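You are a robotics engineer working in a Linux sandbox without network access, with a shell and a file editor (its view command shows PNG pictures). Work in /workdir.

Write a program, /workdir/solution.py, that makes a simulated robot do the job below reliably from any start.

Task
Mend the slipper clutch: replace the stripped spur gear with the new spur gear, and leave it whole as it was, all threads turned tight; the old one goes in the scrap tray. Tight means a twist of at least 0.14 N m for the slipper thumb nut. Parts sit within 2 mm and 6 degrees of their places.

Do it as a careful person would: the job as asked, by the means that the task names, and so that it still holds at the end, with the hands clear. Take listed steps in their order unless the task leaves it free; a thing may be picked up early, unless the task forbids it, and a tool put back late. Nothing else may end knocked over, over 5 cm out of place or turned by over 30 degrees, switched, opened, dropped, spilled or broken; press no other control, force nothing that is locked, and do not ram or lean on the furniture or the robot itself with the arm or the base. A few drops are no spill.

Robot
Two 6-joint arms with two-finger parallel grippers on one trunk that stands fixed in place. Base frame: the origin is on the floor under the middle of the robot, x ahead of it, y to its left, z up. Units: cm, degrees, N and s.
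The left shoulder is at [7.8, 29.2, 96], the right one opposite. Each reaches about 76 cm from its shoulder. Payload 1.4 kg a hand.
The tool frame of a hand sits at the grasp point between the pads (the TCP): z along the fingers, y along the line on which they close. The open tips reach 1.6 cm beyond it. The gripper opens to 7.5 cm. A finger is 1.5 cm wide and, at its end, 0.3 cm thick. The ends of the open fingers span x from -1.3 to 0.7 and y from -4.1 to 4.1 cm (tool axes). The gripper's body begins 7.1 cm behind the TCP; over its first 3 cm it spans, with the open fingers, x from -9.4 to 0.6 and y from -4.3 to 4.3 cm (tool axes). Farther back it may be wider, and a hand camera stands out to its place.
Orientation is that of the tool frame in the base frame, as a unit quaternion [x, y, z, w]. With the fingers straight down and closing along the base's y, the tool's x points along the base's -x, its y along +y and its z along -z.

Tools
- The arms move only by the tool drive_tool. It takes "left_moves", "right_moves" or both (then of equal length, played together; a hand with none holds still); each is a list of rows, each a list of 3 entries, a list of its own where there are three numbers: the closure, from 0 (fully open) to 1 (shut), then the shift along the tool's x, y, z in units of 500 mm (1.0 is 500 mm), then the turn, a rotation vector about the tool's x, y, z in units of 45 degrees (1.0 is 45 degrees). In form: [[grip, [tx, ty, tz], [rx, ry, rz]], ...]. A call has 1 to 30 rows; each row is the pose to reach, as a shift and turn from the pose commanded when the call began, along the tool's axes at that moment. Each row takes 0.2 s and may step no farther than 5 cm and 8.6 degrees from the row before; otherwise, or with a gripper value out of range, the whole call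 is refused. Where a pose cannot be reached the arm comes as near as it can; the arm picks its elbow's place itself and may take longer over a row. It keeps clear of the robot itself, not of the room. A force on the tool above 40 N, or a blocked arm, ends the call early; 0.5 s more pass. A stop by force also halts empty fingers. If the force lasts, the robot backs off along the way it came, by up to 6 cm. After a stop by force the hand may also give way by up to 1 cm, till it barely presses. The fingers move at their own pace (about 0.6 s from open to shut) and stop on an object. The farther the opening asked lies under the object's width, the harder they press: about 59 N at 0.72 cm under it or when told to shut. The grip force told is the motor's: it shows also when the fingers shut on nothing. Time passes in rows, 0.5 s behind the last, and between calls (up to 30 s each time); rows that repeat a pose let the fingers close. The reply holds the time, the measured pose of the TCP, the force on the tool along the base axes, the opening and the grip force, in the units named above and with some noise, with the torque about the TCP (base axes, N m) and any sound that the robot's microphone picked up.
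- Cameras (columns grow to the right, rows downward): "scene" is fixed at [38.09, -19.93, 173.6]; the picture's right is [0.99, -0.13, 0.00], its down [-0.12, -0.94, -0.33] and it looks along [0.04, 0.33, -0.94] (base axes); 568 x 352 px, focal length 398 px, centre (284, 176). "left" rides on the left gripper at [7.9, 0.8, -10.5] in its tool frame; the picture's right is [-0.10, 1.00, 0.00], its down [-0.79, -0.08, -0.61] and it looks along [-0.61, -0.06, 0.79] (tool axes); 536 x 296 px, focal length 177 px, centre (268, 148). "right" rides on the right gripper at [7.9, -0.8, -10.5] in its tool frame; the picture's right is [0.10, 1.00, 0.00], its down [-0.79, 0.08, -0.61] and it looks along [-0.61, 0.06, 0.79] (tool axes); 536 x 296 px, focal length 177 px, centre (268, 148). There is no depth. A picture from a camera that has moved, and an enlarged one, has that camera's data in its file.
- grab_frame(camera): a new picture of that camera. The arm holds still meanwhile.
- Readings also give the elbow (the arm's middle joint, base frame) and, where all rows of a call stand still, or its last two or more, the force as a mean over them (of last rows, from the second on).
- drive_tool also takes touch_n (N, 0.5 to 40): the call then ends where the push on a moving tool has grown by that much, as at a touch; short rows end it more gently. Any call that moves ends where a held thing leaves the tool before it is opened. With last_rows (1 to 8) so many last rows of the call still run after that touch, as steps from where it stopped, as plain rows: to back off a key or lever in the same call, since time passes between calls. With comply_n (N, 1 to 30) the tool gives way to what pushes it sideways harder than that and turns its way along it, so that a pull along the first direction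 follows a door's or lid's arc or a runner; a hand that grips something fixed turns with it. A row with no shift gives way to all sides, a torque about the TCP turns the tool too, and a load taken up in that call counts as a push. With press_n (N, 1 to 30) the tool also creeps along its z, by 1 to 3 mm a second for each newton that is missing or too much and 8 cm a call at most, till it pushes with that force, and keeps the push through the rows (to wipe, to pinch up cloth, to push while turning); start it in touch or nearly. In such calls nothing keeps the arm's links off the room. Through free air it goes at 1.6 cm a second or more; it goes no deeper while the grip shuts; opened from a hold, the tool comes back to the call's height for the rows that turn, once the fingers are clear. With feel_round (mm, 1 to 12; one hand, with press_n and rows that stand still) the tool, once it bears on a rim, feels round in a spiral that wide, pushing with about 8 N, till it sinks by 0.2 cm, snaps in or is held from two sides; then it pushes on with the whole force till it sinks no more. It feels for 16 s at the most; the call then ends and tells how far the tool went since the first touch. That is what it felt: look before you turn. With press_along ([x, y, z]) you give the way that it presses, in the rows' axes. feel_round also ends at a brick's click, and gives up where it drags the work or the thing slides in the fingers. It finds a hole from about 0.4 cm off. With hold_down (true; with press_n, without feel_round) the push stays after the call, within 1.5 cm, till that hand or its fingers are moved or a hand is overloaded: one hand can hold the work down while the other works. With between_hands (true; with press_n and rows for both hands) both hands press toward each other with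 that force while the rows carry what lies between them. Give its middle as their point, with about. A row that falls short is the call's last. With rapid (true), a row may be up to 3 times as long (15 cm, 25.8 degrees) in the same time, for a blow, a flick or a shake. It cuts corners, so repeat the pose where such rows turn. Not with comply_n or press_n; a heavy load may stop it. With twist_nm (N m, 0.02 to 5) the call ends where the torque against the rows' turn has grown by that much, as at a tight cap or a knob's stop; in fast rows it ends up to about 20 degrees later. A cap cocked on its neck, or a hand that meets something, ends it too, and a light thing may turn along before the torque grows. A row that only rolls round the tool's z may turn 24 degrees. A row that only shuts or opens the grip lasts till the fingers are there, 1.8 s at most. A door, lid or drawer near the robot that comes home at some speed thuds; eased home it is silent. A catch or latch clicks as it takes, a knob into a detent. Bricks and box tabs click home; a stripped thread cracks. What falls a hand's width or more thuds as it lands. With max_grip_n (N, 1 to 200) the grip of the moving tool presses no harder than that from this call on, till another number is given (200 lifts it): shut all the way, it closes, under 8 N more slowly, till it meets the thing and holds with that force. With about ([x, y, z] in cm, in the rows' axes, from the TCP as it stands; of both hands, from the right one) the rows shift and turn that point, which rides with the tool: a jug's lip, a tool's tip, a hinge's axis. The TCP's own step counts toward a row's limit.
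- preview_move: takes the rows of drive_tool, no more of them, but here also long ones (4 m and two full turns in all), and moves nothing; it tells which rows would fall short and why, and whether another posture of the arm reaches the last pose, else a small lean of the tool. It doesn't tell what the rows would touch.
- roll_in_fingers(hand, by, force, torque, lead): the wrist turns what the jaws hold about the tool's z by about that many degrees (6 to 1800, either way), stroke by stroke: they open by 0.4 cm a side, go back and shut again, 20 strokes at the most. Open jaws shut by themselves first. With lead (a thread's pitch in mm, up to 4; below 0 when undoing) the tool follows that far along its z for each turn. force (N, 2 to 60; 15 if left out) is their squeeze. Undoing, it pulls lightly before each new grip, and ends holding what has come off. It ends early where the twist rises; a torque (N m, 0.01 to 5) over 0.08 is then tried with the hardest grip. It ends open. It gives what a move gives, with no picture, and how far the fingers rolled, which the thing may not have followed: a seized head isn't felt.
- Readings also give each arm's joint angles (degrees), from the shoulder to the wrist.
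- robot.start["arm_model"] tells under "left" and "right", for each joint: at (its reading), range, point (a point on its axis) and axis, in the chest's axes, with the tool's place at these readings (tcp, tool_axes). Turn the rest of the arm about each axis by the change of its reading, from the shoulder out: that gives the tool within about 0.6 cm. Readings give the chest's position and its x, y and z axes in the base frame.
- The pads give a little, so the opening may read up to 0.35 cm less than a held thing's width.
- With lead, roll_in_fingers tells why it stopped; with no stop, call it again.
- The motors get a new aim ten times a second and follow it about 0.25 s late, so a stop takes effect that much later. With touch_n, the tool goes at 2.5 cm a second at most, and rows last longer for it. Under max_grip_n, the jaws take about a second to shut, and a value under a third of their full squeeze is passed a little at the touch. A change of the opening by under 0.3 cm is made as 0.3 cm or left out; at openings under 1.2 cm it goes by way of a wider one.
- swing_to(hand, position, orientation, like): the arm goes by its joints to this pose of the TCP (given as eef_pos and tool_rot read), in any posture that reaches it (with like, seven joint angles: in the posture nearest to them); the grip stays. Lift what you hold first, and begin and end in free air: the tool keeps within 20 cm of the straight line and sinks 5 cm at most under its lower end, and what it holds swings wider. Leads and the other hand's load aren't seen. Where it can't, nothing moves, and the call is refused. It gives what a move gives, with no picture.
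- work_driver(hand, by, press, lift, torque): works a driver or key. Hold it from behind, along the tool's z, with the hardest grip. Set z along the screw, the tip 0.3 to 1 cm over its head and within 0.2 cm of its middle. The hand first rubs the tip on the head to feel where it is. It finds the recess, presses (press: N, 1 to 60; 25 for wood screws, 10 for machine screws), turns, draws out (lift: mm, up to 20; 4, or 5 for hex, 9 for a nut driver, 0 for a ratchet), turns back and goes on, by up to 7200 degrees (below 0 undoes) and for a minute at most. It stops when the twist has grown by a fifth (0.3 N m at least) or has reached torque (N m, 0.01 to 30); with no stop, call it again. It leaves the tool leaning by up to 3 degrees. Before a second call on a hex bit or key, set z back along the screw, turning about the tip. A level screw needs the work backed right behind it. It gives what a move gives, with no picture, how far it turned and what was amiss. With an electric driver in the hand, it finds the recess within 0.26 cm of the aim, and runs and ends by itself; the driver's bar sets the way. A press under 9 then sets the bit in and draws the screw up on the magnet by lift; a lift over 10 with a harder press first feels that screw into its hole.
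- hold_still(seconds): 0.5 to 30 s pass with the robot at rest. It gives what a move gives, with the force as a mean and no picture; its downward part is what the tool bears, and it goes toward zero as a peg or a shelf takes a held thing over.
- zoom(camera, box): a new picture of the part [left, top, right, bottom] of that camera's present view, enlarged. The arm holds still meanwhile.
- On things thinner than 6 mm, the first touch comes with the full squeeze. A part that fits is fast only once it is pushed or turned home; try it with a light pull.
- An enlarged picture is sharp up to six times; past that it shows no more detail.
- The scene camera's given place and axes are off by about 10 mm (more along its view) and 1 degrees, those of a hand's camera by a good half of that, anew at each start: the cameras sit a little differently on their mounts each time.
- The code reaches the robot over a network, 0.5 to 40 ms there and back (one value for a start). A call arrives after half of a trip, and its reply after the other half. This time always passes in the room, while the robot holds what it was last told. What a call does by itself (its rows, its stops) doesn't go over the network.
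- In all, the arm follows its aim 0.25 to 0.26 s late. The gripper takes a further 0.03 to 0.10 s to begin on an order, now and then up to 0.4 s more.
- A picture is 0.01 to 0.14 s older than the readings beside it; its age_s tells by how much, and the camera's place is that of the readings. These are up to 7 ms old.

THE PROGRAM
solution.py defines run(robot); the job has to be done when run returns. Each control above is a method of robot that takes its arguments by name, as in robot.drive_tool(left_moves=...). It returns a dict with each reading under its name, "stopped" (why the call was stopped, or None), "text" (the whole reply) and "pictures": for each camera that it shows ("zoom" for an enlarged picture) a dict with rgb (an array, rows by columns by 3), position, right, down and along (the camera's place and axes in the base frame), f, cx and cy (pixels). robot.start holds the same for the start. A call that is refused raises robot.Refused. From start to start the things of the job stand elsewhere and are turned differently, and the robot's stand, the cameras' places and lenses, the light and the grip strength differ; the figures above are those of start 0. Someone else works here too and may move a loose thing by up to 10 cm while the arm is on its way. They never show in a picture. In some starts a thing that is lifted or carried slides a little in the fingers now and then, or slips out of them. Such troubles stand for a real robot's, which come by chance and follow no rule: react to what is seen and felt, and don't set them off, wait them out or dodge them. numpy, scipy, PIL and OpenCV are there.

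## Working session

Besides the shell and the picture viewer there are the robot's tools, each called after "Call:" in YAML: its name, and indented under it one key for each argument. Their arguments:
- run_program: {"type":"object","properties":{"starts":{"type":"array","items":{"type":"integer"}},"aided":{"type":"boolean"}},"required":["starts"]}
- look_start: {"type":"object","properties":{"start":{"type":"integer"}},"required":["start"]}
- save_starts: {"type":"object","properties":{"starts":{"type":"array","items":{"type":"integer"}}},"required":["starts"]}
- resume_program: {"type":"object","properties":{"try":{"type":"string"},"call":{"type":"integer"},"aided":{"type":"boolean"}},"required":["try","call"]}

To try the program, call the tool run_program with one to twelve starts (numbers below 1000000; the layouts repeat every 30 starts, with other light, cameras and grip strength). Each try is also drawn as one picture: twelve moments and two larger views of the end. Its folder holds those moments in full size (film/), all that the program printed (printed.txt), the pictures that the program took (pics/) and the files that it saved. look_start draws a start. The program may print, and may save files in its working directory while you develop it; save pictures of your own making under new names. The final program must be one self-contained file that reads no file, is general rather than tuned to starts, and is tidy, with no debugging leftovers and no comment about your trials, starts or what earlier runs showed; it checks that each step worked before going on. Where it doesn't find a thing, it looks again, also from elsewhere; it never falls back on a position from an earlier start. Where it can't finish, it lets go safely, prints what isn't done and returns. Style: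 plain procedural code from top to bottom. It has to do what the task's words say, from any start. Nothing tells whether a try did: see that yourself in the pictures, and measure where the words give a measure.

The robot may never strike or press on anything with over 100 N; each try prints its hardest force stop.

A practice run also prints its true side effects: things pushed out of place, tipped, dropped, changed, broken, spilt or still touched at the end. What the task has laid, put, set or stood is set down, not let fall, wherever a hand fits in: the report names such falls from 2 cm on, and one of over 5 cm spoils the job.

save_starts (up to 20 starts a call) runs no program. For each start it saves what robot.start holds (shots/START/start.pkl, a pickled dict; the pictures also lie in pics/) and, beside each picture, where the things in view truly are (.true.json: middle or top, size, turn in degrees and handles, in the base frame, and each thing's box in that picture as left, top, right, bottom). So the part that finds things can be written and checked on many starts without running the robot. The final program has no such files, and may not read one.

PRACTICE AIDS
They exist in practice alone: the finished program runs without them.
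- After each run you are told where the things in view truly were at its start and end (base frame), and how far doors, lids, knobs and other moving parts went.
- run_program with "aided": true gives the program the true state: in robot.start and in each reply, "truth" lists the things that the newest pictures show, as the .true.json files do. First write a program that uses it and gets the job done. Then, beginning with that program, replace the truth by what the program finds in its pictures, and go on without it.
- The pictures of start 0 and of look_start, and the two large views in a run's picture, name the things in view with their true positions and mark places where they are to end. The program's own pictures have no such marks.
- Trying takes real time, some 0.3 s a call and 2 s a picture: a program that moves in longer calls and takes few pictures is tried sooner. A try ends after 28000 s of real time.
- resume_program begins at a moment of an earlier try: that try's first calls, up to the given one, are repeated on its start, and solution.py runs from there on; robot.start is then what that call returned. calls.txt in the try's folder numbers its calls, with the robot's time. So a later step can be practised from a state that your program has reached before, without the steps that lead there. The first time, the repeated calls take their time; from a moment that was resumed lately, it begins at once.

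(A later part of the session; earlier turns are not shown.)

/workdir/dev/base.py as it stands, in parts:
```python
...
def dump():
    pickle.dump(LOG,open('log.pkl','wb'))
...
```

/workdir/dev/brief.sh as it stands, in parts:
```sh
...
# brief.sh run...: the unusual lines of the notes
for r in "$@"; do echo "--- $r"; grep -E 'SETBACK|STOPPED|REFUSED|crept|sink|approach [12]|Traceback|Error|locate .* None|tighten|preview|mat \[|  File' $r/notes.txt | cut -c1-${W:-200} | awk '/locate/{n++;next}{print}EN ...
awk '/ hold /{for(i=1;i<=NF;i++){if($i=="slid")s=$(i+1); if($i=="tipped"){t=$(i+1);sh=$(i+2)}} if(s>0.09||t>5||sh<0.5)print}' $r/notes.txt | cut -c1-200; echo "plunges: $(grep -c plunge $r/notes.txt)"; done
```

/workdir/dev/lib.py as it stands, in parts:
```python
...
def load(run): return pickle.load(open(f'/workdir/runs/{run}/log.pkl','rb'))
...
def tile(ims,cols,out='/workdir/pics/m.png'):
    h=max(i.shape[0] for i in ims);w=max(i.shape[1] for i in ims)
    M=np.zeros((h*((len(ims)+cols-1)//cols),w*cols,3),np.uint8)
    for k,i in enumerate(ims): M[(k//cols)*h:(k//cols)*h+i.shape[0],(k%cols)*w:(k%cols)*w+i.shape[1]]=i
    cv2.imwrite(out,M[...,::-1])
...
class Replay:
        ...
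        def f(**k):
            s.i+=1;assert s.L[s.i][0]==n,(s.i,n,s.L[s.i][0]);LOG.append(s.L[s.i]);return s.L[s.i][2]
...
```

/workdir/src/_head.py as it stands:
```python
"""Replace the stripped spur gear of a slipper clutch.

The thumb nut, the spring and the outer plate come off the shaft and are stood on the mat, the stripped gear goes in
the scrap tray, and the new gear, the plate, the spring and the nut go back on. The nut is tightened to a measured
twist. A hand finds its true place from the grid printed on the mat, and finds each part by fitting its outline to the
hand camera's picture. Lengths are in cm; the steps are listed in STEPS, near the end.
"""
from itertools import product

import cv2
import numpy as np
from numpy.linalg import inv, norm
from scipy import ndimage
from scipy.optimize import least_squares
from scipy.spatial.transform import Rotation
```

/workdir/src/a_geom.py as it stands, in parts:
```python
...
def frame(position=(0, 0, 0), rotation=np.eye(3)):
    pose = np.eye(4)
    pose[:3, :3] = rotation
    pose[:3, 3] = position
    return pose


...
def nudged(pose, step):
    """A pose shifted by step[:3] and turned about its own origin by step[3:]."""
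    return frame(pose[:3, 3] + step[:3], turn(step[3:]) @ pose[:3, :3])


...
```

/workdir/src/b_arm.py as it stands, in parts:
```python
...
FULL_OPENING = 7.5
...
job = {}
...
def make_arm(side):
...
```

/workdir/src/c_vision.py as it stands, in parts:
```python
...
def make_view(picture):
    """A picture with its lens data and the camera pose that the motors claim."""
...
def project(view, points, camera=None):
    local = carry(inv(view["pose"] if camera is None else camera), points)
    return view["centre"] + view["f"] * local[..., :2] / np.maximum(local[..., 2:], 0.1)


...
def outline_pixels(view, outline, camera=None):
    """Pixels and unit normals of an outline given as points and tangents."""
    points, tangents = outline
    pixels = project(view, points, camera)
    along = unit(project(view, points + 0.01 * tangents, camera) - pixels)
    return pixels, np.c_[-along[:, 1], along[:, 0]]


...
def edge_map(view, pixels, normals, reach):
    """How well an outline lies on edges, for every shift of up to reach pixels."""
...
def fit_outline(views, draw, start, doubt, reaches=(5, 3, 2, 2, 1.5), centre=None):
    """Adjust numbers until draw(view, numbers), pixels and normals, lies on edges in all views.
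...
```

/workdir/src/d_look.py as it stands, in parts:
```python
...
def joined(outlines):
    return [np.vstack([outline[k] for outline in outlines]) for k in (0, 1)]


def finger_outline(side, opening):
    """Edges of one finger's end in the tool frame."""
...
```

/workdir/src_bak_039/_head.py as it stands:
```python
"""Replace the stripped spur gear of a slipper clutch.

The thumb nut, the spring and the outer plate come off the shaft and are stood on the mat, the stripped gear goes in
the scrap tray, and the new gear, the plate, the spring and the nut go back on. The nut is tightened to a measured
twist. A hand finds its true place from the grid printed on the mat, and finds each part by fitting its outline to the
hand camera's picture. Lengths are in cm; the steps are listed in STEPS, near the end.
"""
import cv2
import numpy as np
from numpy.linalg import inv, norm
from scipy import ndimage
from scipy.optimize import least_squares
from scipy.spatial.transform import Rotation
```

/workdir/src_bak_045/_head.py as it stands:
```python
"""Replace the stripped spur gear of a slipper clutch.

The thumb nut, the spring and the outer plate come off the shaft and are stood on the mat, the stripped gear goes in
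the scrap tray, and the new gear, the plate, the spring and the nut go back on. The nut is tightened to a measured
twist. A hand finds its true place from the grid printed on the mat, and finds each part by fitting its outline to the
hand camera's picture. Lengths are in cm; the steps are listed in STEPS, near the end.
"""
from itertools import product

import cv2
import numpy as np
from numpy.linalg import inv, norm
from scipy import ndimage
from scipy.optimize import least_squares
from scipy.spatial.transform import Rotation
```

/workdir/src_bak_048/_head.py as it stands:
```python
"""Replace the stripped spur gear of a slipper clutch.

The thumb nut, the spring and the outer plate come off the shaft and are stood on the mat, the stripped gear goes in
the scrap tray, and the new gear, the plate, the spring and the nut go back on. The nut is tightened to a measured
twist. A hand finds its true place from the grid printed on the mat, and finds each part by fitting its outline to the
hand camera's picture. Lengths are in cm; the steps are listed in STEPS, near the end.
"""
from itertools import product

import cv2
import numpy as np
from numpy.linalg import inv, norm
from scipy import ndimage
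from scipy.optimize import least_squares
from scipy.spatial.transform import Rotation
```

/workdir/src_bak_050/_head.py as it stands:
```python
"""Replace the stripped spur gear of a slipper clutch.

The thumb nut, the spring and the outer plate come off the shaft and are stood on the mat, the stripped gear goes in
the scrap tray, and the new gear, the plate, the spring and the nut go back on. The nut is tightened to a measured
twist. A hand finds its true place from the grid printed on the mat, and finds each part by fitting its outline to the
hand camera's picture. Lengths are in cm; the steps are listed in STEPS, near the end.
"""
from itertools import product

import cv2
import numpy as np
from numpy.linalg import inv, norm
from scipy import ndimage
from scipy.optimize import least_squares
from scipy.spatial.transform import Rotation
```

```bash
cd /workdir && grep -H " eye " runs/0[3-5]*/notes.txt | awk '{print $NF, $1}' | sed 's/runs\///; s/\/notes.txt//' | sort -n | head -24; grep -H " eye " runs/0[3-5]*/notes.txt | wc -l; ls runs/051_start306/pics | head -24 | tr '\n' ' '; head -14 runs/051_start306/calls.txt; cat dev/stub.py; sed -n 1,400p src/c_vision.py
```

```text
0.5214285714285715 051_start306:[6]
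0.6571428571428571 051_start306:[11]
0.75 045_start241:[6]
0.7642857142857142 031_start27:[6]
0.8357142857142857 045_start211:[6]
0.8428571428571429 040_start211:[6]
0.8571428571428571 037_start78:[206]
0.8714285714285714 033_start31:[6]
0.8928571428571429 034_start61:[6]
0.8928571428571429 036_start78:[820]
0.8928571428571429 038_start107:[6]
0.8928571428571429 048_start310:[6]
0.9 048_start301:[6]
0.9071428571428571 040_start210:[6]
0.9071428571428571 050_start310:[6]
0.9142857142857143 045_start224:[6]
0.9142857142857143 048_start300:[6]
0.9214285714285714 035_start76:[6]
0.9214285714285714 045_start231:[6]
0.9214285714285714 048_start308:[6]
0.9214285714285714 049_start300:[6]
0.9214285714285714 050_start300:[6]
0.9285714285714286 031_start21:[6]
0.9285714285714286 049_start310:[6]
124
000_left.json 000_left.png 000_right.json 000_right.png 000_scene.json 000_scene.png 005_zoom.json 005_zoom.png 007_zoom.json 007_zoom.png 011_zoom.json 011_zoom.png 013_zoom.json 013_zoom.png 014_zoom.json 014_zoom.png 015_left.json 015_left.png 021_zoom.json 021_zoom.png 022_left.json 022_left.png 023_zoom.json 023_zoom.png 1 4.6 s drive_tool
2 6.5 s drive_tool
3 7.7 s drive_tool
4 7.7 s zoom
5 9.0 s drive_tool
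6 9.1 s zoom
7 11.3 s drive_tool
8 12.6 s drive_tool
9 12.6 s zoom
10 13.8 s drive_tool
11 13.8 s zoom
12 13.9 s zoom
13 14.1 s grab_frame
14 15.1 s swing_to
exec(open('/workdir/dev/lib.py').read())
def restore(run):
    job.clear();job.update(loadjob(run))
    class R:
        Refused=RuntimeError
        def preview_move(s,**k): return {'text':''}
    job['robot']=R()
# ---------------------------------------------------------------- pictures

def make_view(picture):
    """A picture with its lens data and the camera pose that the motors claim."""
    axes = np.array([picture["right"], picture["down"], picture["along"]], float).T
    u, _, vt = np.linalg.svd(axes)
    rgb = np.asarray(picture["rgb"])[..., :3]
    return {"rgb": rgb, "f": picture["f"], "centre": np.array([picture["cx"], picture["cy"]], float),
            "claimed": frame(picture["position"], u @ vt),
            "soft": cv2.GaussianBlur(16 * np.sqrt(rgb.astype(np.float32) + 6), (0, 0), 0.8)}


def project(view, points, camera=None):
    local = carry(inv(view["pose"] if camera is None else camera), points)
    return view["centre"] + view["f"] * local[..., :2] / np.maximum(local[..., 2:], 0.1)


def on_level(view, pixels, height):
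    """Where the rays through these pixels meet the level plane at this height."""
    flat = (np.asarray(pixels, float) - view["centre"]) / view["f"]
    rays = np.concatenate([flat, np.ones_like(flat[..., :1])], -1) @ view["pose"][:3, :3].T
    eye = view["pose"][:3, 3]
    return eye + rays * (height - eye[2]) / np.minimum(rays[..., 2:], -1e-3)


def sample(image, pixels):
    """Image values at a two-dimensional array of pixel places."""
    grid = (pixels - 0.5).astype(np.float32)
    return cv2.remap(image, grid[..., 0], grid[..., 1], cv2.INTER_LINEAR, borderMode=cv2.BORDER_REPLICATE)


def in_picture(view, pixels, margin=2):
    rows, columns = view["rgb"].shape[:2]
    return np.all((pixels > margin) & (pixels < np.array([columns, rows]) - margin), -1)


def colour_mask(view, name):
    """The pixels of one colour. "bluish" is the mat with its bright lines, "mat" its ground alone."""
    smooth = cv2.GaussianBlur(view["rgb"].astype(np.float32), (0, 0), 1.0)
    smooth = smooth / view["cast"] ** (1 - (smooth / 255) ** 4) + 1
    r, g, b = smooth[..., 0], smooth[..., 1], smooth[..., 2]
    bluish = (b > 1.08 * r) & (g > 1.04 * r) & (r > 0.36 * b) & (g > 0.6 * b) & (b > 0.93 * g) & (b > 35)
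    mat = bluish & (b > 1.22 * r) & (g > 1.14 * r) & (b > 60)
    level = np.percentile(g[mat], 70) if mat.sum() > 500 else 180.0
    low, high = smooth.min(-1), smooth.max(-1)
    return {"bluish": bluish, "mat": mat & (g > 0.5 * level),
            "nut": (r < 0.42 * b) & (g < 0.68 * b) & (b > 40),
            "plate": (b < 0.42 * r) & (g > 0.55 * r) & (g < 1.02 * r) & (r > 45),
            "spring": (g > 1.35 * r) & (g > 1.15 * b) & (g > 25),
            "tray": (g < 0.52 * r) & (b < 0.58 * r) & (r > 50),
            "new gear": (low > 0.8 * high) & (low > min(0.95 * level, 205)) & (r > 0.88 * b),
            "old gear": (low > 0.62 * high) & (high < 0.8 * level) & ~mat}[name]


# ---------------------------------------------------------------- camera pose from the mat's grid

def grid_line_points(view):
    """Rays to the middles of the bright lines on the mat, their directions and their strengths."""
    rgb = view["rgb"]
    light = np.log(rgb[..., 0].astype(np.float32) * 0.6 + rgb[..., 1].astype(np.float32) * 0.4 + 8)
    gx, gy, xx, xy, yy = [ndimage.gaussian_filter(light, 1.2, order=order)
                          for order in ((0, 1), (1, 0), (0, 2), (1, 1), (2, 0))]
    root = np.sqrt((xx - yy) ** 2 / 4 + xy ** 2)
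    across, along = (xx + yy) / 2 - root, (xx + yy) / 2 + root
    angle = 0.5 * np.arctan2(2 * xy, xx - yy) + np.pi / 2
    shift = -(gx * np.cos(angle) + gy * np.sin(angle)) / np.minimum(across, -1e-6)
    du, dv = shift * np.cos(angle), shift * np.sin(angle)
    good = (across < -0.003) & (np.abs(along) < -0.45 * across) & (np.abs(du) < 0.55) & (np.abs(dv) < 0.55)
    good &= ndimage.binary_erosion(colour_mask(view, "bluish"), iterations=3)
    weight = np.maximum(-across, 0) ** 2
    angle = 0.5 * np.arctan2(ndimage.gaussian_filter(weight * np.sin(2 * angle), 1.5),
                             ndimage.gaussian_filter(weight * np.cos(2 * angle), 1.5))[good]
    v, u = np.nonzero(good)
    flat = (np.c_[u + 0.5 + du[good], v + 0.5 + dv[good]] - view["centre"]) / view["f"]
    return np.c_[flat, np.ones(len(u))], np.c_[-np.sin(angle), np.cos(angle), np.zeros(len(u))], -across[good]


def line_bearings(rays, directions, rotation):
    normals = np.cross(rays, directions) @ rotation.T
    return np.arctan2(normals[:, 0], -normals[:, 1])


def square_up(rays, directions, rotation):
    """Turn the camera until the lines run along the mat's axes."""
    for spread in np.radians([8, 8, 5, 5, 3, 3, 2, 2, 2]):
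        angles = line_bearings(rays, directions, rotation)
        error = wrap(angles, np.pi / 2)
        slope = np.array([wrap(line_bearings(rays, directions, turn(1e-4 * axis) @ rotation) - angles, np.pi) / 1e-4
                          for axis in np.eye(3)]).T
        weight = 1 / (1 + (error / spread) ** 2) ** 2 / (1 + 0.3 * np.sum(slope ** 2, 1))
        normal = slope.T @ (slope * weight[:, None]) + 1e-3 * np.eye(3)
        rotation = turn(-np.linalg.solve(normal, slope.T @ (weight * error))) @ rotation
    return rotation


def grid_pose(view, guess, height_doubt=1.5):
    """Camera pose in the mat frame from the 1 cm and 5 cm lines, or None if too few are seen."""
    rays, directions, strength = grid_line_points(view)
    steep = (unit(rays) @ guess[:3, :3].T)[:, 2] < -0.33
    if steep.sum() < 300:
        return None
    rays, directions, strength = rays[steep], directions[steep], strength[steep]
    rotation = square_up(rays, directions, guess[:3, :3])
    angles = line_bearings(rays, directions, rotation)
    straight = np.abs(wrap(angles, np.pi / 2)) < np.radians(7)
    rays, strength = rays[straight], strength[straight]
    family = (np.abs(wrap(angles[straight], np.pi)) < np.pi / 4).astype(int)
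    if min(family.sum(), (1 - family).sum()) < 100:
        return None
    each = np.arange(len(rays))
    world = rays @ rotation.T
    spots = world[:, :2] / -world[:, 2:]
    spread = np.sum((spots - np.median(spots, 0)) ** 2, 1)
    weight = np.exp(-spread * guess[2, 3] ** 2 / 98)
    heights = guess[2, 3] + np.arange(-height_doubt, height_doubt, 0.03)
    waves = [np.exp(2j * np.pi * np.outer(heights, spots[family == k, k])) @ weight[family == k] for k in (0, 1)]
    best = np.argmax(np.abs(waves[0]) + np.abs(waves[1]))
    place = np.r_[[-np.angle(wave[best]) / (2 * np.pi) for wave in waves], heights[best]]
    for width, span in ((0.15, 7), (0.12, 10), (0.08, 15), (0.05, 30), (0.03, 50), (0.03, 50), (0.02, 50), (0.02, 50)):
        world = rays @ rotation.T
        spots = world[:, :2] / -world[:, 2:]
        cross = spots[each, family]
        error = wrap(place[family] + place[2] * cross, 1.0)
        slope = np.zeros((len(rays), 6))
        slope[each, family] = 1
        slope[:, 2] = cross
        for k in range(3):
            moved = np.cross(np.eye(3)[k], world)
            slope[:, 3 + k] = place[2] * (moved[each, family] + cross * moved[:, 2]) / -world[:, 2]
        weight = np.exp(-spread * place[2] ** 2 / (2 * span ** 2)) / (1 + (error / width) ** 2) ** 2
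        weight /= 1 + np.sum(spots ** 2, 1)
        normal = slope.T @ (slope * weight[:, None]) + 1e-6 * np.eye(6)
        step = -np.linalg.solve(normal, slope.T @ (weight * error))
        place, rotation = place + step[:3], turn(step[3:]) @ rotation
    fits = np.abs(error) < 0.08
    if fits.mean() < 0.65 or 0.03 * np.sqrt(np.diag(inv(normal))[:3].max()) > 0.06:
        return None
    number = np.round(place[family] + place[2] * cross).astype(int) % 5
    for k in (0, 1):
        bold = np.array([strength[fits & (family == k) & (number == j)].sum()
                         / (np.sum(fits & (family == k) & (number == j)) + 20) for j in range(5)])
        clear = np.sort(bold)[-1] > 1.4 * np.sort(bold)[-2]
        place[k] = guess[k, 3] + wrap(place[k] - np.argmax(bold) - guess[k, 3], 5 if clear else 1)
    return frame(place, rotation)


# ---------------------------------------------------------------- fitting outlines to edges

def outline_pixels(view, outline, camera=None):
    """Pixels and unit normals of an outline given as points and tangents."""
    points, tangents = outline
    pixels = project(view, points, camera)
    along = unit(project(view, points + 0.01 * tangents, camera) - pixels)
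    return pixels, np.c_[-along[:, 1], along[:, 0]]


def edge_offsets(view, pixels, normals, reach):
    """For each pixel, how far along its normal the nearest strong edge lies, and its strength."""
    steps = np.arange(-reach - 1, reach + 1.01, 0.5)
    strip = sample(view["soft"], pixels[:, None] + steps[None, :, None] * normals[:, None])
    slope = np.linalg.norm(strip[:, 2:] - strip[:, :-2], axis=2) / np.sqrt(3)
    steps = steps[1:-1]
    peaks = (slope[:, 1:-1] >= slope[:, :-2]) & (slope[:, 1:-1] >= slope[:, 2:])
    liking = peaks * np.sqrt(slope[:, 1:-1]) * np.exp(-0.5 * (steps[1:-1] / reach) ** 2)
    best, each = np.argmax(liking, 1) + 1, np.arange(len(pixels))
    before, top, after = slope[each, best - 1], slope[each, best], slope[each, best + 1]
    fine = np.clip(0.5 * (before - after) / np.minimum(before - 2 * top + after, -1e-6), -0.5, 0.5)
    return steps[best] + 0.5 * fine, top * peaks.any(1) * in_picture(view, pixels)


def edge_map(view, pixels, normals, reach):
    """How well an outline lies on edges, for every shift of up to reach pixels."""
    pad = reach + 1
    gx, gy = [np.pad(cv2.Sobel(view["soft"], cv2.CV_32F, *order) / 8, ((pad, pad), (pad, pad), (0, 0)))
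              for order in ((1, 0), (0, 1))]
    xx, xy, yy = (gx * gx).mean(2), (gx * gy).mean(2), (gy * gy).mean(2)
    score = np.zeros((2 * reach + 1, 2 * reach + 1), np.float32)
    seen = in_picture(view, pixels, 0)
    for (u, v), (a, b) in zip(pixels[seen].astype(int), normals[seen]):
        cut = np.s_[v + 1:v + 2 * reach + 2, u + 1:u + 2 * reach + 2]
        across = a * a * xx[cut] + 2 * a * b * xy[cut] + b * b * yy[cut]
        total = xx[cut] + yy[cut]
        score += (across / (total + 1e-3)) ** 4 * total / (total + 12)
    return score / len(pixels)


def best_shift(score):
    score = cv2.GaussianBlur(score, (0, 0), 1.0)
    v, u = np.unravel_index(np.argmax(score), score.shape)
    return np.array([u, v], float) - len(score) // 2, float(score[v, u])


def fit_outline(views, draw, start, doubt, reaches=(5, 3, 2, 2, 1.5), centre=None):
    """Adjust numbers until draw(view, numbers), pixels and normals, lies on edges in all views.

    Returns the numbers and the share of the outline that found its edge.
    """
    numbers, doubt = np.array(start, float), np.asarray(doubt, float)
    centre = numbers.copy() if centre is None else centre
    for reach in reaches:
        slopes, offsets, strengths = [], [], []
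        for view in views:
            pixels, normals = draw(view, numbers)
            offset, strength = edge_offsets(view, pixels, normals, reach)
            slopes.append(np.array([np.sum((draw(view, numbers + 1e-4 * axis)[0] - pixels) * normals, 1) / 1e-4
                                    for axis in np.eye(len(numbers))]).T)
            offsets.append(offset)
            strengths.append(strength)
        slope, offset, strength = np.vstack(slopes), np.concatenate(offsets), np.concatenate(strengths)
        step = np.zeros(len(numbers))
        for width in (reach, reach / 2, reach / 3):
            weight = strength ** 2 / (strength ** 2 + 36) / (1 + ((offset - slope @ step) / width) ** 2) ** 2
            step = np.linalg.solve(slope.T @ (slope * weight[:, None]) + np.diag(doubt ** -2.0),
                                   slope.T @ (weight * offset) + (centre - numbers) / doubt ** 2)
        numbers += step
    return numbers, float(np.mean((strength > 3) & (np.abs(offset - slope @ step) < 0.9)))
```

```bash
cd /workdir && cat dev/lib.py | head -60; sed -n 1,140p src/g_find.py
```

```text
import glob,pickle,sys,os
_src=''.join(open(f).read() for f in ['/workdir/src/_head.py']+sorted(glob.glob('/workdir/src/[a-z]_*.py')))
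exec(compile(_src,'allsrc','exec'))
np.set_printoptions(precision=3,suppress=True,linewidth=220)
def load(run): return pickle.load(open(f'/workdir/runs/{run}/log.pkl','rb'))
def overlay(view,pix,col=(255,0,255),sc=1,im=None):
    if im is None: im=cv2.resize(view['rgb'],None,fx=sc,fy=sc,interpolation=cv2.INTER_CUBIC)
    for u,v in pix: cv2.circle(im,(int(u*sc*16-8),int(v*sc*16-8)),12,col,-1,cv2.LINE_AA,4)
    return im
def tile(ims,cols,out='/workdir/pics/m.png'):
    h=max(i.shape[0] for i in ims);w=max(i.shape[1] for i in ims)
    M=np.zeros((h*((len(ims)+cols-1)//cols),w*cols,3),np.uint8)
    for k,i in enumerate(ims): M[(k//cols)*h:(k//cols)*h+i.shape[0],(k%cols)*w:(k%cols)*w+i.shape[1]]=i
    cv2.imwrite(out,M[...,::-1])
def say(*a): print(*a)
def loadjob(run): return pickle.load(open(f'/workdir/runs/{run}/job.pkl','rb'))
class Replay:
    Refused=RuntimeError
    def __init__(s,L): s.L=L;s.i=0;s.start=L[0][2];LOG[:]=[L[0]]
    def __getattr__(s,n):
        def f(**k):
            s.i+=1;assert s.L[s.i][0]==n,(s.i,n,s.L[s.i][0]);LOG.append(s.L[s.i]);return s.L[s.i][2]
        return f
LOG=[]
def truths(s):
    import json
    T={}
    for f in glob.glob(f'/workdir/shots/{s%30}/pics/*.true.json')+glob.glob(f'/workdir/shots/{s%30}/*.true.json'):
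        j=json.load(open(f));j=j['things'] if isinstance(j,dict) and 'things' in j else j
        for t in j:
            if 'centre' in t: T[t['name']]=t
    return T
def truth(name): return ''

# ---------------------------------------------------------------- finding the things

MAT_HEIGHT = 76.6
LOOKOUTS = [((34, 15, 102), -25, 10), ((30, 2, 102), -50, 12), ((36, 24, 105), -5, 25), ((26, 14, 102), -40, 5),
            ((22, -4, 102), -65, 15)]
SEARCH_PLACES = [(7, -5, 0), (-9, 7, 0), (3, 8, -30), (5, 6, 20), (-9, -4, 0), (7, 0, -50), (14, -11, -20),
                 (-3, -14, -30), (16, 5, 25)]


def uncovered(view, shapes):
    """The pixels of a view that none of these convex shapes covers."""
    cover = np.zeros(view["rgb"].shape[:2], np.uint8)
    for points in shapes:
        pixels = np.clip(project(view, points), -5000, 5000)
        cv2.fillConvexPoly(cover, cv2.convexHull(pixels.astype(np.int32)), 1)
    return cv2.dilate(cover, np.ones((5, 5), np.uint8)) == 0


def free_pixels(view):
    """The part of a view that the hand and its load do not cover."""
    shapes = [finger_points(-1, view["opening"]), finger_points(1, view["opening"]),
              block_points([-9.4, 0.6], [-6, 6], [-7.1, -9])]
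    if view["load"]:
        shapes.append(carry(view["load"][1], 1.1 * part_points(view["load"][0])))
    return uncovered(view, [carry(view["tool"], points) for points in shapes])


def square_outline(half, radius, height):
    """The straight sides of a level square with round corners."""
    side = line_outline([half, radius - half, height], [half, half - radius, height], 20)
    return joined([[part @ yaw_matrix(yaw) for part in side] for yaw in (0, 90, 180, 270)])


def rounded_block(length, width, radius, heights, margin=0):
    """Points around the corners of a block with round upright edges."""
    corners = block_points([-1, 1], [-1, 1], [0]) * [length - radius, width - radius, 0]
    return np.vstack([ring_outline(radius + margin, z, 12)[0] + corner for z in heights for corner in corners])


def open_pixels(view):
    """The part of a view that neither the hand nor the transmission covers."""
    shapes = [carry(frame([x, y, 0], yaw_matrix(yaw)), rounded_block(*sizes, (max(top - 4, 0), top), 0.25))
              for x, y, yaw, *sizes, top in TRANSMISSION + clutch_blocks()]
    return free_pixels(view) & uncovered(view, shapes)


def evidence(view, mask, points):
    """1 where a point shows the mask's colour, -1 where it does not, 0 where it is not seen."""
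    signs = np.pad(np.where(mask, 1.0, -1.0) * free_pixels(view), 1)
    pixels = np.clip(project(view, points) + 1, 0, np.array(signs.shape[::-1]) - 1).astype(int)
    return signs[pixels[..., 1], pixels[..., 0]]


def best_match(view, cues, places, yaws):
    """The level pose at which (points, mask, weight) cues fit a view best, and how well."""
    scores = np.array([sum(weight * evidence(view, mask, places[:, None] + points @ yaw_matrix(yaw).T).mean(1)
                           for points, mask, weight in cues) for yaw in yaws])
    yaw, place = np.unravel_index(np.argmax(scores), scores.shape)
    return frame(places[place], yaw_matrix(yaws[yaw])), scores.max() / sum(abs(cue[2]) for cue in cues)


def border_points(half, height, count):
    corners = np.c_[np.array([[1, 1], [-1, 1], [-1, -1], [1, -1], [1, 1]]) * half, [height] * 5]
    return np.vstack([np.linspace(a, b, count + 2)[1:-1] for a, b in zip(corners, corners[1:])])


def match_board(view, reach, yaws):
    """Where the mat's border and the transmission show in a view, in whole steps of the grid, and how well."""
    mat = colour_mask(view, "mat")
    cues = [(border_points(MAT_HALF - 0.6, 0, 16), mat, 2), (border_points(MAT_HALF + 0.7, 0, 16), mat, -2),
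            (border_points([10, 7.5], 0, 6), mat, 1), (block_points([-8, -6, -4], [-0.5, 1, 2.5], [3.2]), mat, -1),
            (ring_outline(2.2, 7.3, 12)[0] + SHAFT, mat, -1),
            (ring_outline(0.7, 10.5, 12)[0] + SHAFT, colour_mask(view, "nut"), 0.5),
            (ring_outline(1.3, 7.6, 12)[0] + SHAFT, colour_mask(view, "plate"), 0.5)]
    span = np.arange(-reach, reach + 1.0)
    return best_match(view, cues, block_points(span, span, [0]), yaws)


def find_mat(arm):
    """Set the mat frame from the grid's lines, the mat's border and the transmission on it."""
    job["mat"] = frame([0, 0, MAT_HEIGHT])
    view = enlarged(arm, UPPER_MIDDLE, 2)
    claimed = true_pose(arm) @ arm["eye"]
    rays, directions, _ = grid_line_points(view)
    steep = (unit(rays) @ claimed[:3, :3].T)[:, 2] < -0.5
    if steep.sum() < 300:
        return False
    lines = line_bearings(rays[steep], directions[steep], claimed[:3, :3])
    grid = frame(claimed[:3, 3] * [1, 1, 0], turn([0, 0, np.angle(np.exp(4j * lines).sum()) / 4]))
    camera = grid_pose(view, inv(grid) @ claimed, 3.0)
    if camera is None:
        return False
    view = wide_view(arm)
    view.update(pose=camera, tool=camera @ inv(arm["eye"]))
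    # The work is laid out for the robot, so the mat's y axis points away from it.
    yaws = [yaw for yaw in (0, 90, 180, 270) if (grid[:3, :3] @ yaw_matrix(yaw))[:, 1] @ grid[:3, 3] > 0]
    board, score = match_board(view, 45, yaws)
    say("mat", (job["mat"] @ grid @ board)[:3, 3], bearing((grid @ board)[:, 0]), score)  #D
    if score < 0.32:
        return False
    job["mat"] = job["mat"] @ grid @ board
    learn_offsets(arm, inv(board) @ view["tool"])
    return True


def floor_height(point):
    return 0.0 if np.all(np.abs(point[:2]) < MAT_HALF) else TABLE


def colour_spots(view, name, height):
    """Patches of a thing's colour on the table, as (pixel, place at this height, area in square cm)."""
    mask = colour_mask(view, name) & open_pixels(view)
    _, _, stats, middles = cv2.connectedComponentsWithStats(mask.astype(np.uint8))
    spots = []
    for count, pixel in zip(stats[1:, cv2.CC_STAT_AREA], middles[1:] + 0.5):
        place = on_level(view, pixel, height)
        local = carry(inv(view["pose"]), place)
        if count > 2 and abs(place[0]) < 36 and -28 < place[1] < MAT_HALF[1] + 2:
            spots.append((pixel, place, count * local[2] ** 3 / norm(local) / view["f"] ** 2))
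    return spots


def find_tray(view):
    """Update the tray's pose from its red silhouette and its rim; tells whether enough of it was seen."""
    spots = [spot for spot in colour_spots(view, "tray", 1.2) if spot[2] > 3]
    if sum(spot[2] for spot in spots) < 10:
        return False
    free = open_pixels(view)
    red, mat = colour_mask(view, "tray") & free, colour_mask(view, "mat") & free
    votes = red - 1.5 * mat - 0.05 * free
    box = rounded_block(TRAY_HALF, TRAY_HALF, 0.6, (0, TRAY_RIM))
    rim = joined([square_outline(half, 0.8, TRAY_RIM) for half in (TRAY_HALF, TRAY_HALF - 0.3)])

    def pose_of(numbers):
        return frame([*numbers[:2], level], yaw_matrix(numbers[2]))

    def covered(image, numbers):
        pixels = project(view, carry(pose_of(numbers), box)) - 0.5
        cover = np.zeros(image.shape, np.uint8)
```

```bash
cd /workdir && sed -n 140,330p src/g_find.py; cat > /tmp/eye1.py <<'EOF'
exec(open('/workdir/dev/lib.py').read())
ims=[]
for run,idx in (('051_start306',(4,6,9,11)),('048_start306',(4,6)),('045_start241',(4,6)),('031_start27',(4,6))):
    L=load(run)
    for i in idx:
        assert L[i][0]=='zoom',(run,i,L[i][0])
        ims.append(np.asarray(L[i][2]['pictures']['zoom']['rgb'])[...,:3].copy())
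tile(ims,2)
print(ims[0].shape)
EOF
python3 /tmp/eye1.py
```

```text
        cover = np.zeros(image.shape, np.uint8)
        cv2.fillConvexPoly(cover, cv2.convexHull(np.clip(pixels * 16, -1e5, 1e5).astype(np.int32)), 1, shift=4)
        return image[cover > 0].sum()

    place = max(spots, key=lambda spot: spot[2])[1]
    best, level = np.r_[place[:2], 0], floor_height(place)
    for step, yaws in ((1.2, np.arange(-45, 45, 10)), (0.4, np.arange(-9, 10, 3)), (0.12, np.arange(-2, 3))):
        shifts = np.arange(-3, 4) * step
        best = max(best + block_points(shifts, shifts, yaws), key=lambda numbers: covered(votes, numbers))
    starts, fits = [best] + ([np.r_[job["tray"][:2, 3], bearing(job["tray"][:, 0])]] if "tray" in job else []), []
    for start in starts:
        seen = evidence(view, free, carry(pose_of(start), rim[0])) > 0
        if seen.sum() > 40:
            outline = [part[seen] for part in rim]
            numbers, share = fit_outline([view], lambda _, numbers: drawn(view, outline, pose_of(numbers)),
                                         start, [0.5, 0.5, 5], (4, 3, 2, 2))
            say("tray", numbers, round(share, 2), round(covered(votes, numbers) / covered(votes, best), 2), round(covered(red, numbers) / covered(free, numbers), 2), truth("tray"))  #D
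            if (covered(votes, numbers) > 0.75 * covered(votes, best)
                    and covered(red, numbers) > 0.5 * covered(free, numbers)):
                fits.append((share, numbers))
    share, numbers = max(fits, key=lambda fit: fit[0], default=(0, None))
    if share > 0.4:
        job["tray"] = pose_of(numbers)
    return share > 0.4


def middle_of(name, pose):
    return carry(pose, [0, 0, SOLIDS[name][-1][2] / 2])


def lean_of(pose):
    return np.degrees(np.arccos(np.clip(pose[2, 2], -1, 1)))


def looks_right(view, name, pose, share):
    """Whether a fit lies on edges, shows the part's colour and hides the mat; glare may spoil one of these."""
    radius, _, height = SOLIDS[name][-1]
    body = carry(pose, np.vstack([ring_outline(0.6 * radius, height / 2, 12)[0],
                                  ring_outline(0.9 * radius, height / 4, 12)[0]]))
    covering = evidence(view, colour_mask(view, "mat"), body).mean() < 0
    coloured = np.mean(evidence(view, colour_mask(view, name), body) > 0) > 0.1
    return sum([share > 0.5, covering, coloured]) > 1


def leaning_guesses(view, name, pixel, ledge, halves, height):
    """Poses in which a gear seen at this pixel may lean on a side of a low block that stands at the ledge's pose."""
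    guesses = []
    for axis, side, lean in product((0, 1), (-1, 1), np.arange(np.arcsin(height / 5.3) + 0.03, 1, 0.07)):
        down = side * np.eye(3)[axis]
        foot = down * (halves[axis] + height / np.tan(lean) - 2.65 * np.cos(lean)) + [0, 0, 2.65 * np.sin(lean)]
        pose = ledge @ frame(foot, turn(np.cross([0, 0, 1], down) * lean))
        shift = on_level(view, pixel, middle_of(name, pose)[2]) - middle_of(name, pose)
        if abs(shift @ ledge[:3, axis]) < 1.2 and abs(shift @ ledge[:3, 1 - axis]) < halves[1 - axis] + 1:
            guesses.append(frame(shift) @ pose)
    return guesses


def resting_guesses(view, name, pixel):
    """Poses in which a part seen at this pixel may rest: upright on a level, or leaning on the mat or the tray."""
    half, guesses = SOLIDS[name][-1][2] / 2, []
    levels, ledges = [0, TABLE], [(frame([0, 0, TABLE]), MAT_HALF, -TABLE)]
    if "tray" in job:
        levels.append(job["tray"][2, 3] + TRAY_FLOOR)
        ledges.append((job["tray"], [TRAY_HALF, TRAY_HALF], TRAY_RIM))
    for level in levels:
        place = on_level(view, pixel, level + half) - [0, 0, half]
        if np.abs(floor_distance(place + ring_outline(0.5, 0, 4)[0])).min() < 0.05:
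            guesses.append(frame(place))
    for ledge in ledges if "gear" in name else ():
        guesses += leaning_guesses(view, name, pixel, *ledge)
    return guesses


def fit_loose(view, name, guesses, reach, least):
    """The pose of a part that lies about as one of these guesses has it and shows enough of its outline, or None."""
    poses = search_part(view, name, [pose for guess in guesses for pose in spun(name, guess)], reach)
    spin, fits = 0.3 if name in SPINS else 1e-4, []
    for pose in poses[:5]:
        if lean_of(pose) < 1:
            fit, share = refine_part(view, name, pose, [1, 1, 0.003, 0.0005, 0.0005, spin])
            fits.append((share + 0.12, share, fit))
        if "gear" in name:
            fit, share = refine_part(view, name, pose, [1, 1, 0.15, 0.1, 0.1, spin], reaches=(5, 4, 3, 3, 2, 2))
            fits += [(share, share, fit)] if lean_of(fit) > 6 else []
    _, share, pose = max(fits, key=lambda fit: fit[0], default=(0, 0, frame()))
    say("loose", name, pose[:3, 3], round(lean_of(pose), 1), round(share, 2), truth(name))  #D
    return pose if share > least and looks_right(view, name, pose, share) else None


def part_view(arm, name, point):
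    """A picture that is enlarged to show a part at this point with some room around it."""
    distance = norm(point - carry(true_pose(arm), arm["eye"][:3, 3]))
    return close_view(arm, point, np.clip(1.55 * distance / (2 * SOLIDS[name][0][0] + 2.6), 2, 6))


def look_from(arm, target, swing=0):
    """Bring the hand's camera to a place from which it sees this point from afar. Returns its view, or None."""
    heading = outward(arm, target) + swing + job["sidestep"]
    poses = []
    for tilt in (20, 5, 35, -8):
        back = 29 * np.tan(np.radians(tilt + 17)) - 13.1 * np.cos(np.radians(tilt - 53))
        poses.append(hand_pose(target * [1, 1, 0] + yaw_matrix(heading) @ [-back, 0, 20], heading, tilt))
    pose = first_usable(arm, poses, finger_gap(arm), rooms=[1.5], lift=0)
    if pose is None:
        return None
    travel(arm, pose)
    return locate(arm)


def spot_part(arm, name, views):
    """Look closer at the likeliest patches of a part's colour in these views; note where the part lies."""
    radius, height = SOLIDS[name][0][0], SOLIDS[name][-1][2]
    size, tried = 2.2 * radius ** 2 + radius * height, []
    spots = [spot for view in views for spot in colour_spots(view, name, height / 2) if 0.06 < spot[2] / size < 2.5]
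    for _, place, _ in sorted(spots, key=lambda spot: abs(np.log(spot[2] / size))):
        if len(tried) < 3 and all(norm(place - other) > 1 for other in tried):
            tried.append(place)
            close = part_view(arm, name, place)
            pose = fit_loose(close, name, resting_guesses(close, name, project(close, place)), 40, 0.48)
            if pose is not None:
                job["lying"][name] = pose
                return True
    return False


def search(name):
    """Look for a loose part or the tray with the left hand's camera, from one place after another."""
    arm = take_turn("left")
    set_fingers(arm, arm["opening"] if arm["holds"] else FULL_OPENING)
    job["lying"].pop(name, None)
    for x, y, swing in SEARCH_PLACES:
        nearer = look_from(arm, np.array([x, y, 0.0]), swing)
        if nearer:
            wide = wide_view(arm)
            tray_seen = find_tray(wide)
            if tray_seen if name == "tray" else spot_part(arm, name, [nearer, wide]):
                return
    job["missing"] = name
    raise RuntimeError("the %s is nowhere to be seen" % name)


def rest_pose(arm):
    place, heading = ([26, 32, 101], 5) if arm["side"] == "left" else ([15, -49, 101], -65)
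    return inv(job["mat"]) @ hand_pose(place, heading, 10)


def take_turn(side):
    """One arm works at a time; the other waits at its own side. An arm that is not calibrated takes its bearings."""
    if job["working"] != side:
        travel(job[job["working"]], rest_pose(job[job["working"]]))
        job["working"] = side
    arm = job[side]
    reset_aim(arm)
    for target in ([0, -6, 0], [8, -3, 0], [-8, -3, 0]):
        if not arm["calibrated"] and look_from(arm, np.array(target, float)):
            calibrate_eye(arm)
            forget_offsets(arm)
            locate(arm)
            view = wide_view(arm)
            forget_offsets(arm)
            learn_offsets(arm, inv(match_board(view, 7, [0])[0]) @ view["tool"])
            say("cell", match_board(view, 7, [0])[0][:2, 3], match_board(view, 7, [0])[1])  #D
    if not arm["calibrated"]:
        raise RuntimeError("the %s hand's camera cannot make out its fingers" % side)
    return arm


def survey(_):
    """Find the mat, the tray and the new gear."""
    arm = job["left"]
    move(job["right"], rest_pose(job["right"]))
    for place, heading, tilt in LOOKOUTS:
        move(arm, inv(job["mat"]) @ hand_pose(place, heading, tilt))
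        if not arm["calibrated"]:
            calibrate_eye(arm)
        if arm["calibrated"] and find_mat(arm):
            search("new gear")
            if "tray" not in job:
                search("tray")
            return
    raise RuntimeError("the mat with the transmission is nowhere to be seen")
(296, 536, 3)
```

View /workdir/pics/m.png

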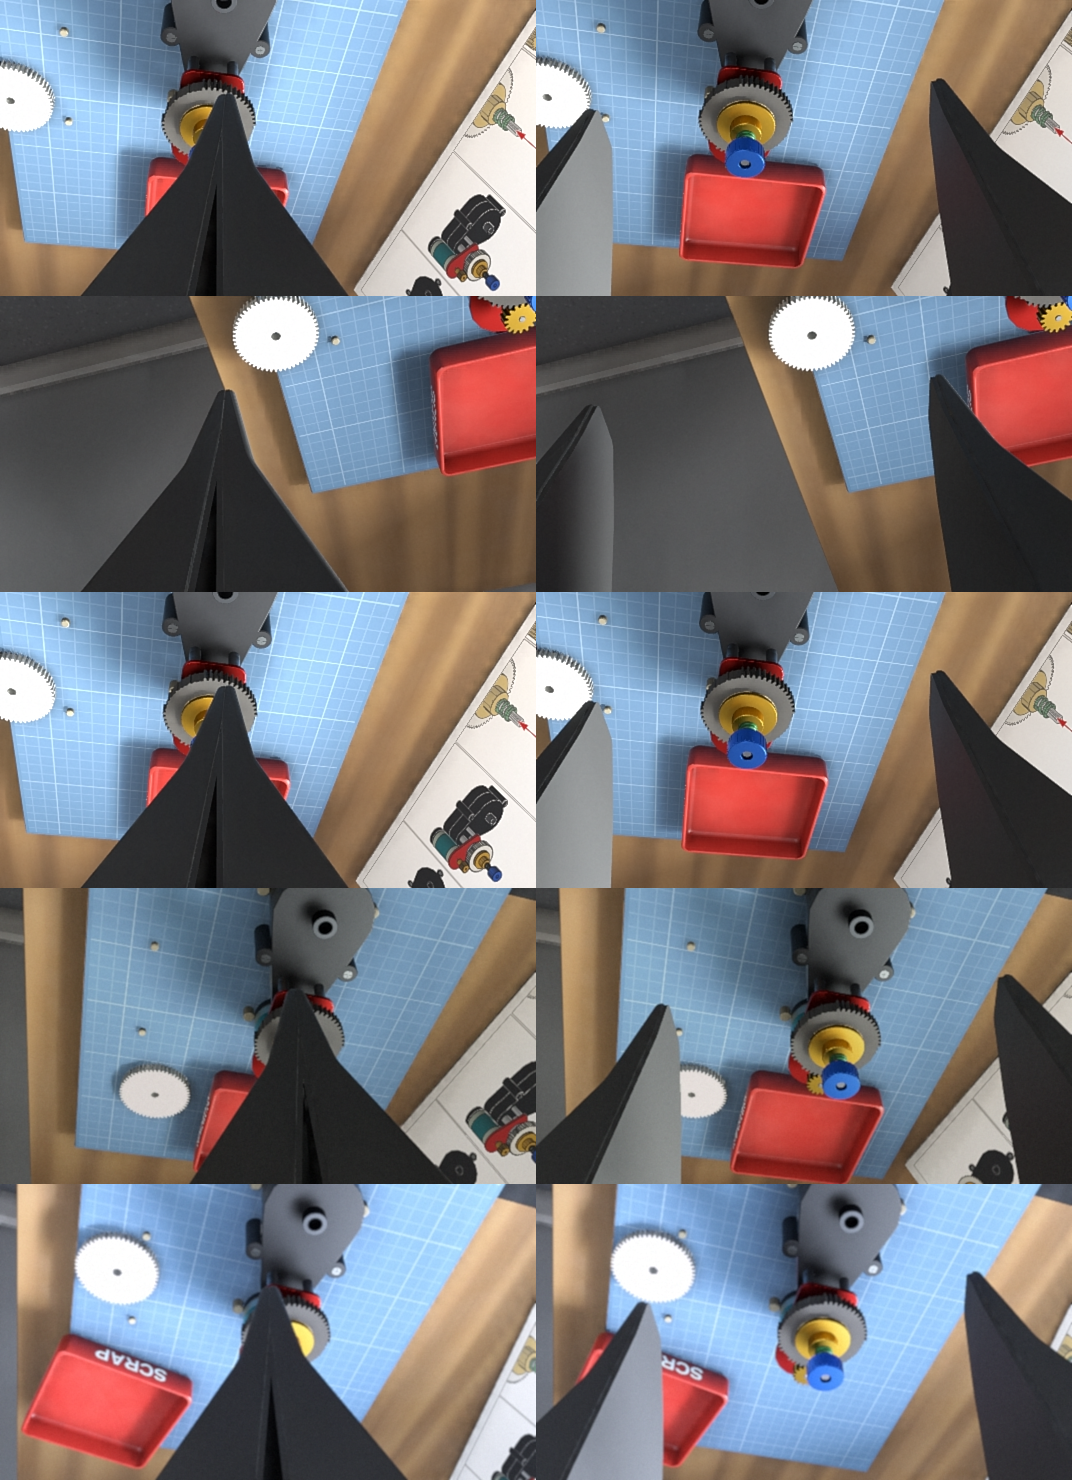

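```bash
cd /workdir && cat > /tmp/eye2.py <<'EOF'
exec(open('/workdir/dev/lib.py').read())
import time
D=[]
for r in sorted(glob.glob('/workdir/runs/0[3-5]*_start*')):
    run=os.path.basename(r)
    try: L=load(run)
    except Exception as e: continue
    try:
        class R: start=L[0][2]
        job.clear();job.update(robot=R(),readings=dict(L[0][2]),mat=frame([0,0,76.6]))
        arm=make_arm('left')
    except Exception as e: print(run,e);continue
    for i in range(1,30):
        if i+2<len(L) and L[i][0]=='zoom' and L[i+1][0]=='drive_tool' and L[i+2][0]=='zoom' and L[i][2]['left_gripper_width']<0.3 and L[i+2][2]['left_gripper_width']>7:
            vs=[]
            for j,o in((i,0),(i+2,7.5)):
                p=L[j][2]['pictures']['zoom'];vs.append(({k:p[k] for k in('rgb','f','cx','cy','position','right','down','along')},o))
            D.append((run,i,arm['mount'],vs))
pickle.dump(D,open('/tmp/eyes.pkl','wb'));print(len(D))
EOF
time python3 /tmp/eye2.py
```

```text
Traceback (most recent call last):
  File "/tmp/eye2.py", line 14, in <module>
    if i+2<len(L) and L[i][0]=='zoom' and L[i+1][0]=='drive_tool' and L[i+2][0]=='zoom' and L[i][2]['left_gripper_width']<0.3 and L[i+2][2]['left_gripper_width']>7:
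                                                                                            ~~~~~~~^^^^^^^^^^^^^^^^^^^^^^
KeyError: 'left_gripper_width'

real	0m0.697s
user	0m0.634s
sys	0m0.154s
```

```bash
cd /workdir && sed -i "s/L\[i\]\[2\]\['left_gripper_width'\]<0.3 and L\[i+2\]\[2\]\['left_gripper_width'\]>7/L[i-1][0]=='drive_tool' and L[i-1][2]['left_gripper_width']<0.3 and L[i+1][2]['left_gripper_width']>7/" /tmp/eye2.py && time python3 /tmp/eye2.py && nproc
```

```text
113
2
real	0m12.177s
user	0m5.976s
sys	0m2.768s
```

```bash
cd /workdir && cat > /tmp/eye3.py <<'EOF'
exec(open('/workdir/dev/lib.py').read())
import time
D=pickle.load(open('/tmp/eyes.pkl','rb'))
def peaks(score,count):
    score=cv2.GaussianBlur(score,(0,0),1.0)
    v,u=np.nonzero(score==ndimage.maximum_filter(score,7))
    order=np.argsort(-score[v,u])[:count]
    return np.c_[u,v][order]-len(score)//2
def cal(eye,views,count):
    doubt = np.r_[[1.0] * 3, [0.012] * 3]
    tips = np.array([[0.6, -4, 1.57], [0.6, 4, 1.57]])
    seen = [project(views[1], tip, eye) + peaks(edge_map(views[1], *outline_pixels(views[1], finger_outline(side, FULL_OPENING), eye), 70),count) for side, tip in zip((-1, 1), tips)]
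    def draw(view, numbers):
        return outline_pixels(view, joined([finger_outline(side, view["opening"]) for side in (-1, 1)]), nudged(eye, numbers))
    out=[]
    for pair in product(*seen):
        step = least_squares(lambda x: np.r_[np.ravel(project(views[1], tips, nudged(eye, x)) - pair), x / doubt], np.zeros(6)).x
        out.append(fit_outline(views, draw, step, doubt, (8, 8, 5, 5, 3, 3, 2, 2), np.zeros(6)))
    return out
t=time.time();res=[]
for run,i,eye,vs in D:
    views=[dict(make_view(p),opening=o) for p,o in vs]
    out=cal(eye,views,3)
    b=max(out,key=lambda f:f[1])
    res.append((run,i,out[0],b))
    if out[0][1]<0.88 or b[1]>out[0][1]+0.02: print(run,i,out[0][0],round(out[0][1],2),'->',b[0],round(b[1],2))
print((time.time()-t)/len(D))
pickle.dump(res,open('/tmp/eyeres.pkl','wb'))
EOF
python3 /tmp/eye3.py
```

```text
031_start27 4 [-0.122 -0.117 -0.111 -0.003 -0.008  0.002] 0.76 -> [-0.122 -0.117 -0.111 -0.003 -0.008  0.002] 0.76
033_start31 4 [-0.424  0.097 -0.188 -0.    -0.007 -0.002] 0.87 -> [-0.424  0.097 -0.188 -0.    -0.007 -0.002] 0.87
035_start89 4 [ 0.006 -0.079 -0.389 -0.002 -0.01   0.003] 0.97 -> [ 0.003 -0.079 -0.39  -0.002 -0.01   0.003] 0.99
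040_start211 4 [ 0.549 -0.253 -0.984 -0.    -0.004 -0.002] 0.84 -> [ 0.548 -0.257 -0.984 -0.001 -0.004 -0.002] 0.86
045_start211 4 [ 0.55  -0.26  -0.984 -0.001 -0.004 -0.002] 0.84 -> [ 0.55  -0.26  -0.984 -0.001 -0.004 -0.002] 0.84
045_start241 4 [-0.399 -0.845  0.262 -0.004  0.001 -0.005] 0.75 -> [-0.399 -0.845  0.262 -0.004  0.001 -0.005] 0.75
046_start222 28 [-0.516 -0.278  0.825 -0.004 -0.005 -0.   ] 0.93 -> [-0.519 -0.275  0.828 -0.003 -0.005 -0.   ] 0.95
050_start304 4 [-0.263  0.105  0.704 -0.005 -0.01  -0.   ] 0.97 -> [-0.259  0.115  0.709 -0.004 -0.011  0.   ] 0.99
051_start306 4 [-0.49   0.787  0.36  -0.026 -0.014  0.04 ] 0.52 -> [-0.794  0.666  0.339 -0.01  -0.002 -0.006] 0.99
051_start306 9 [-0.61   1.083 -0.04  -0.004 -0.004  0.035] 0.66 -> [-0.7    0.78   0.349 -0.002 -0.007 -0.005] 0.96
0.34933631188046615
```

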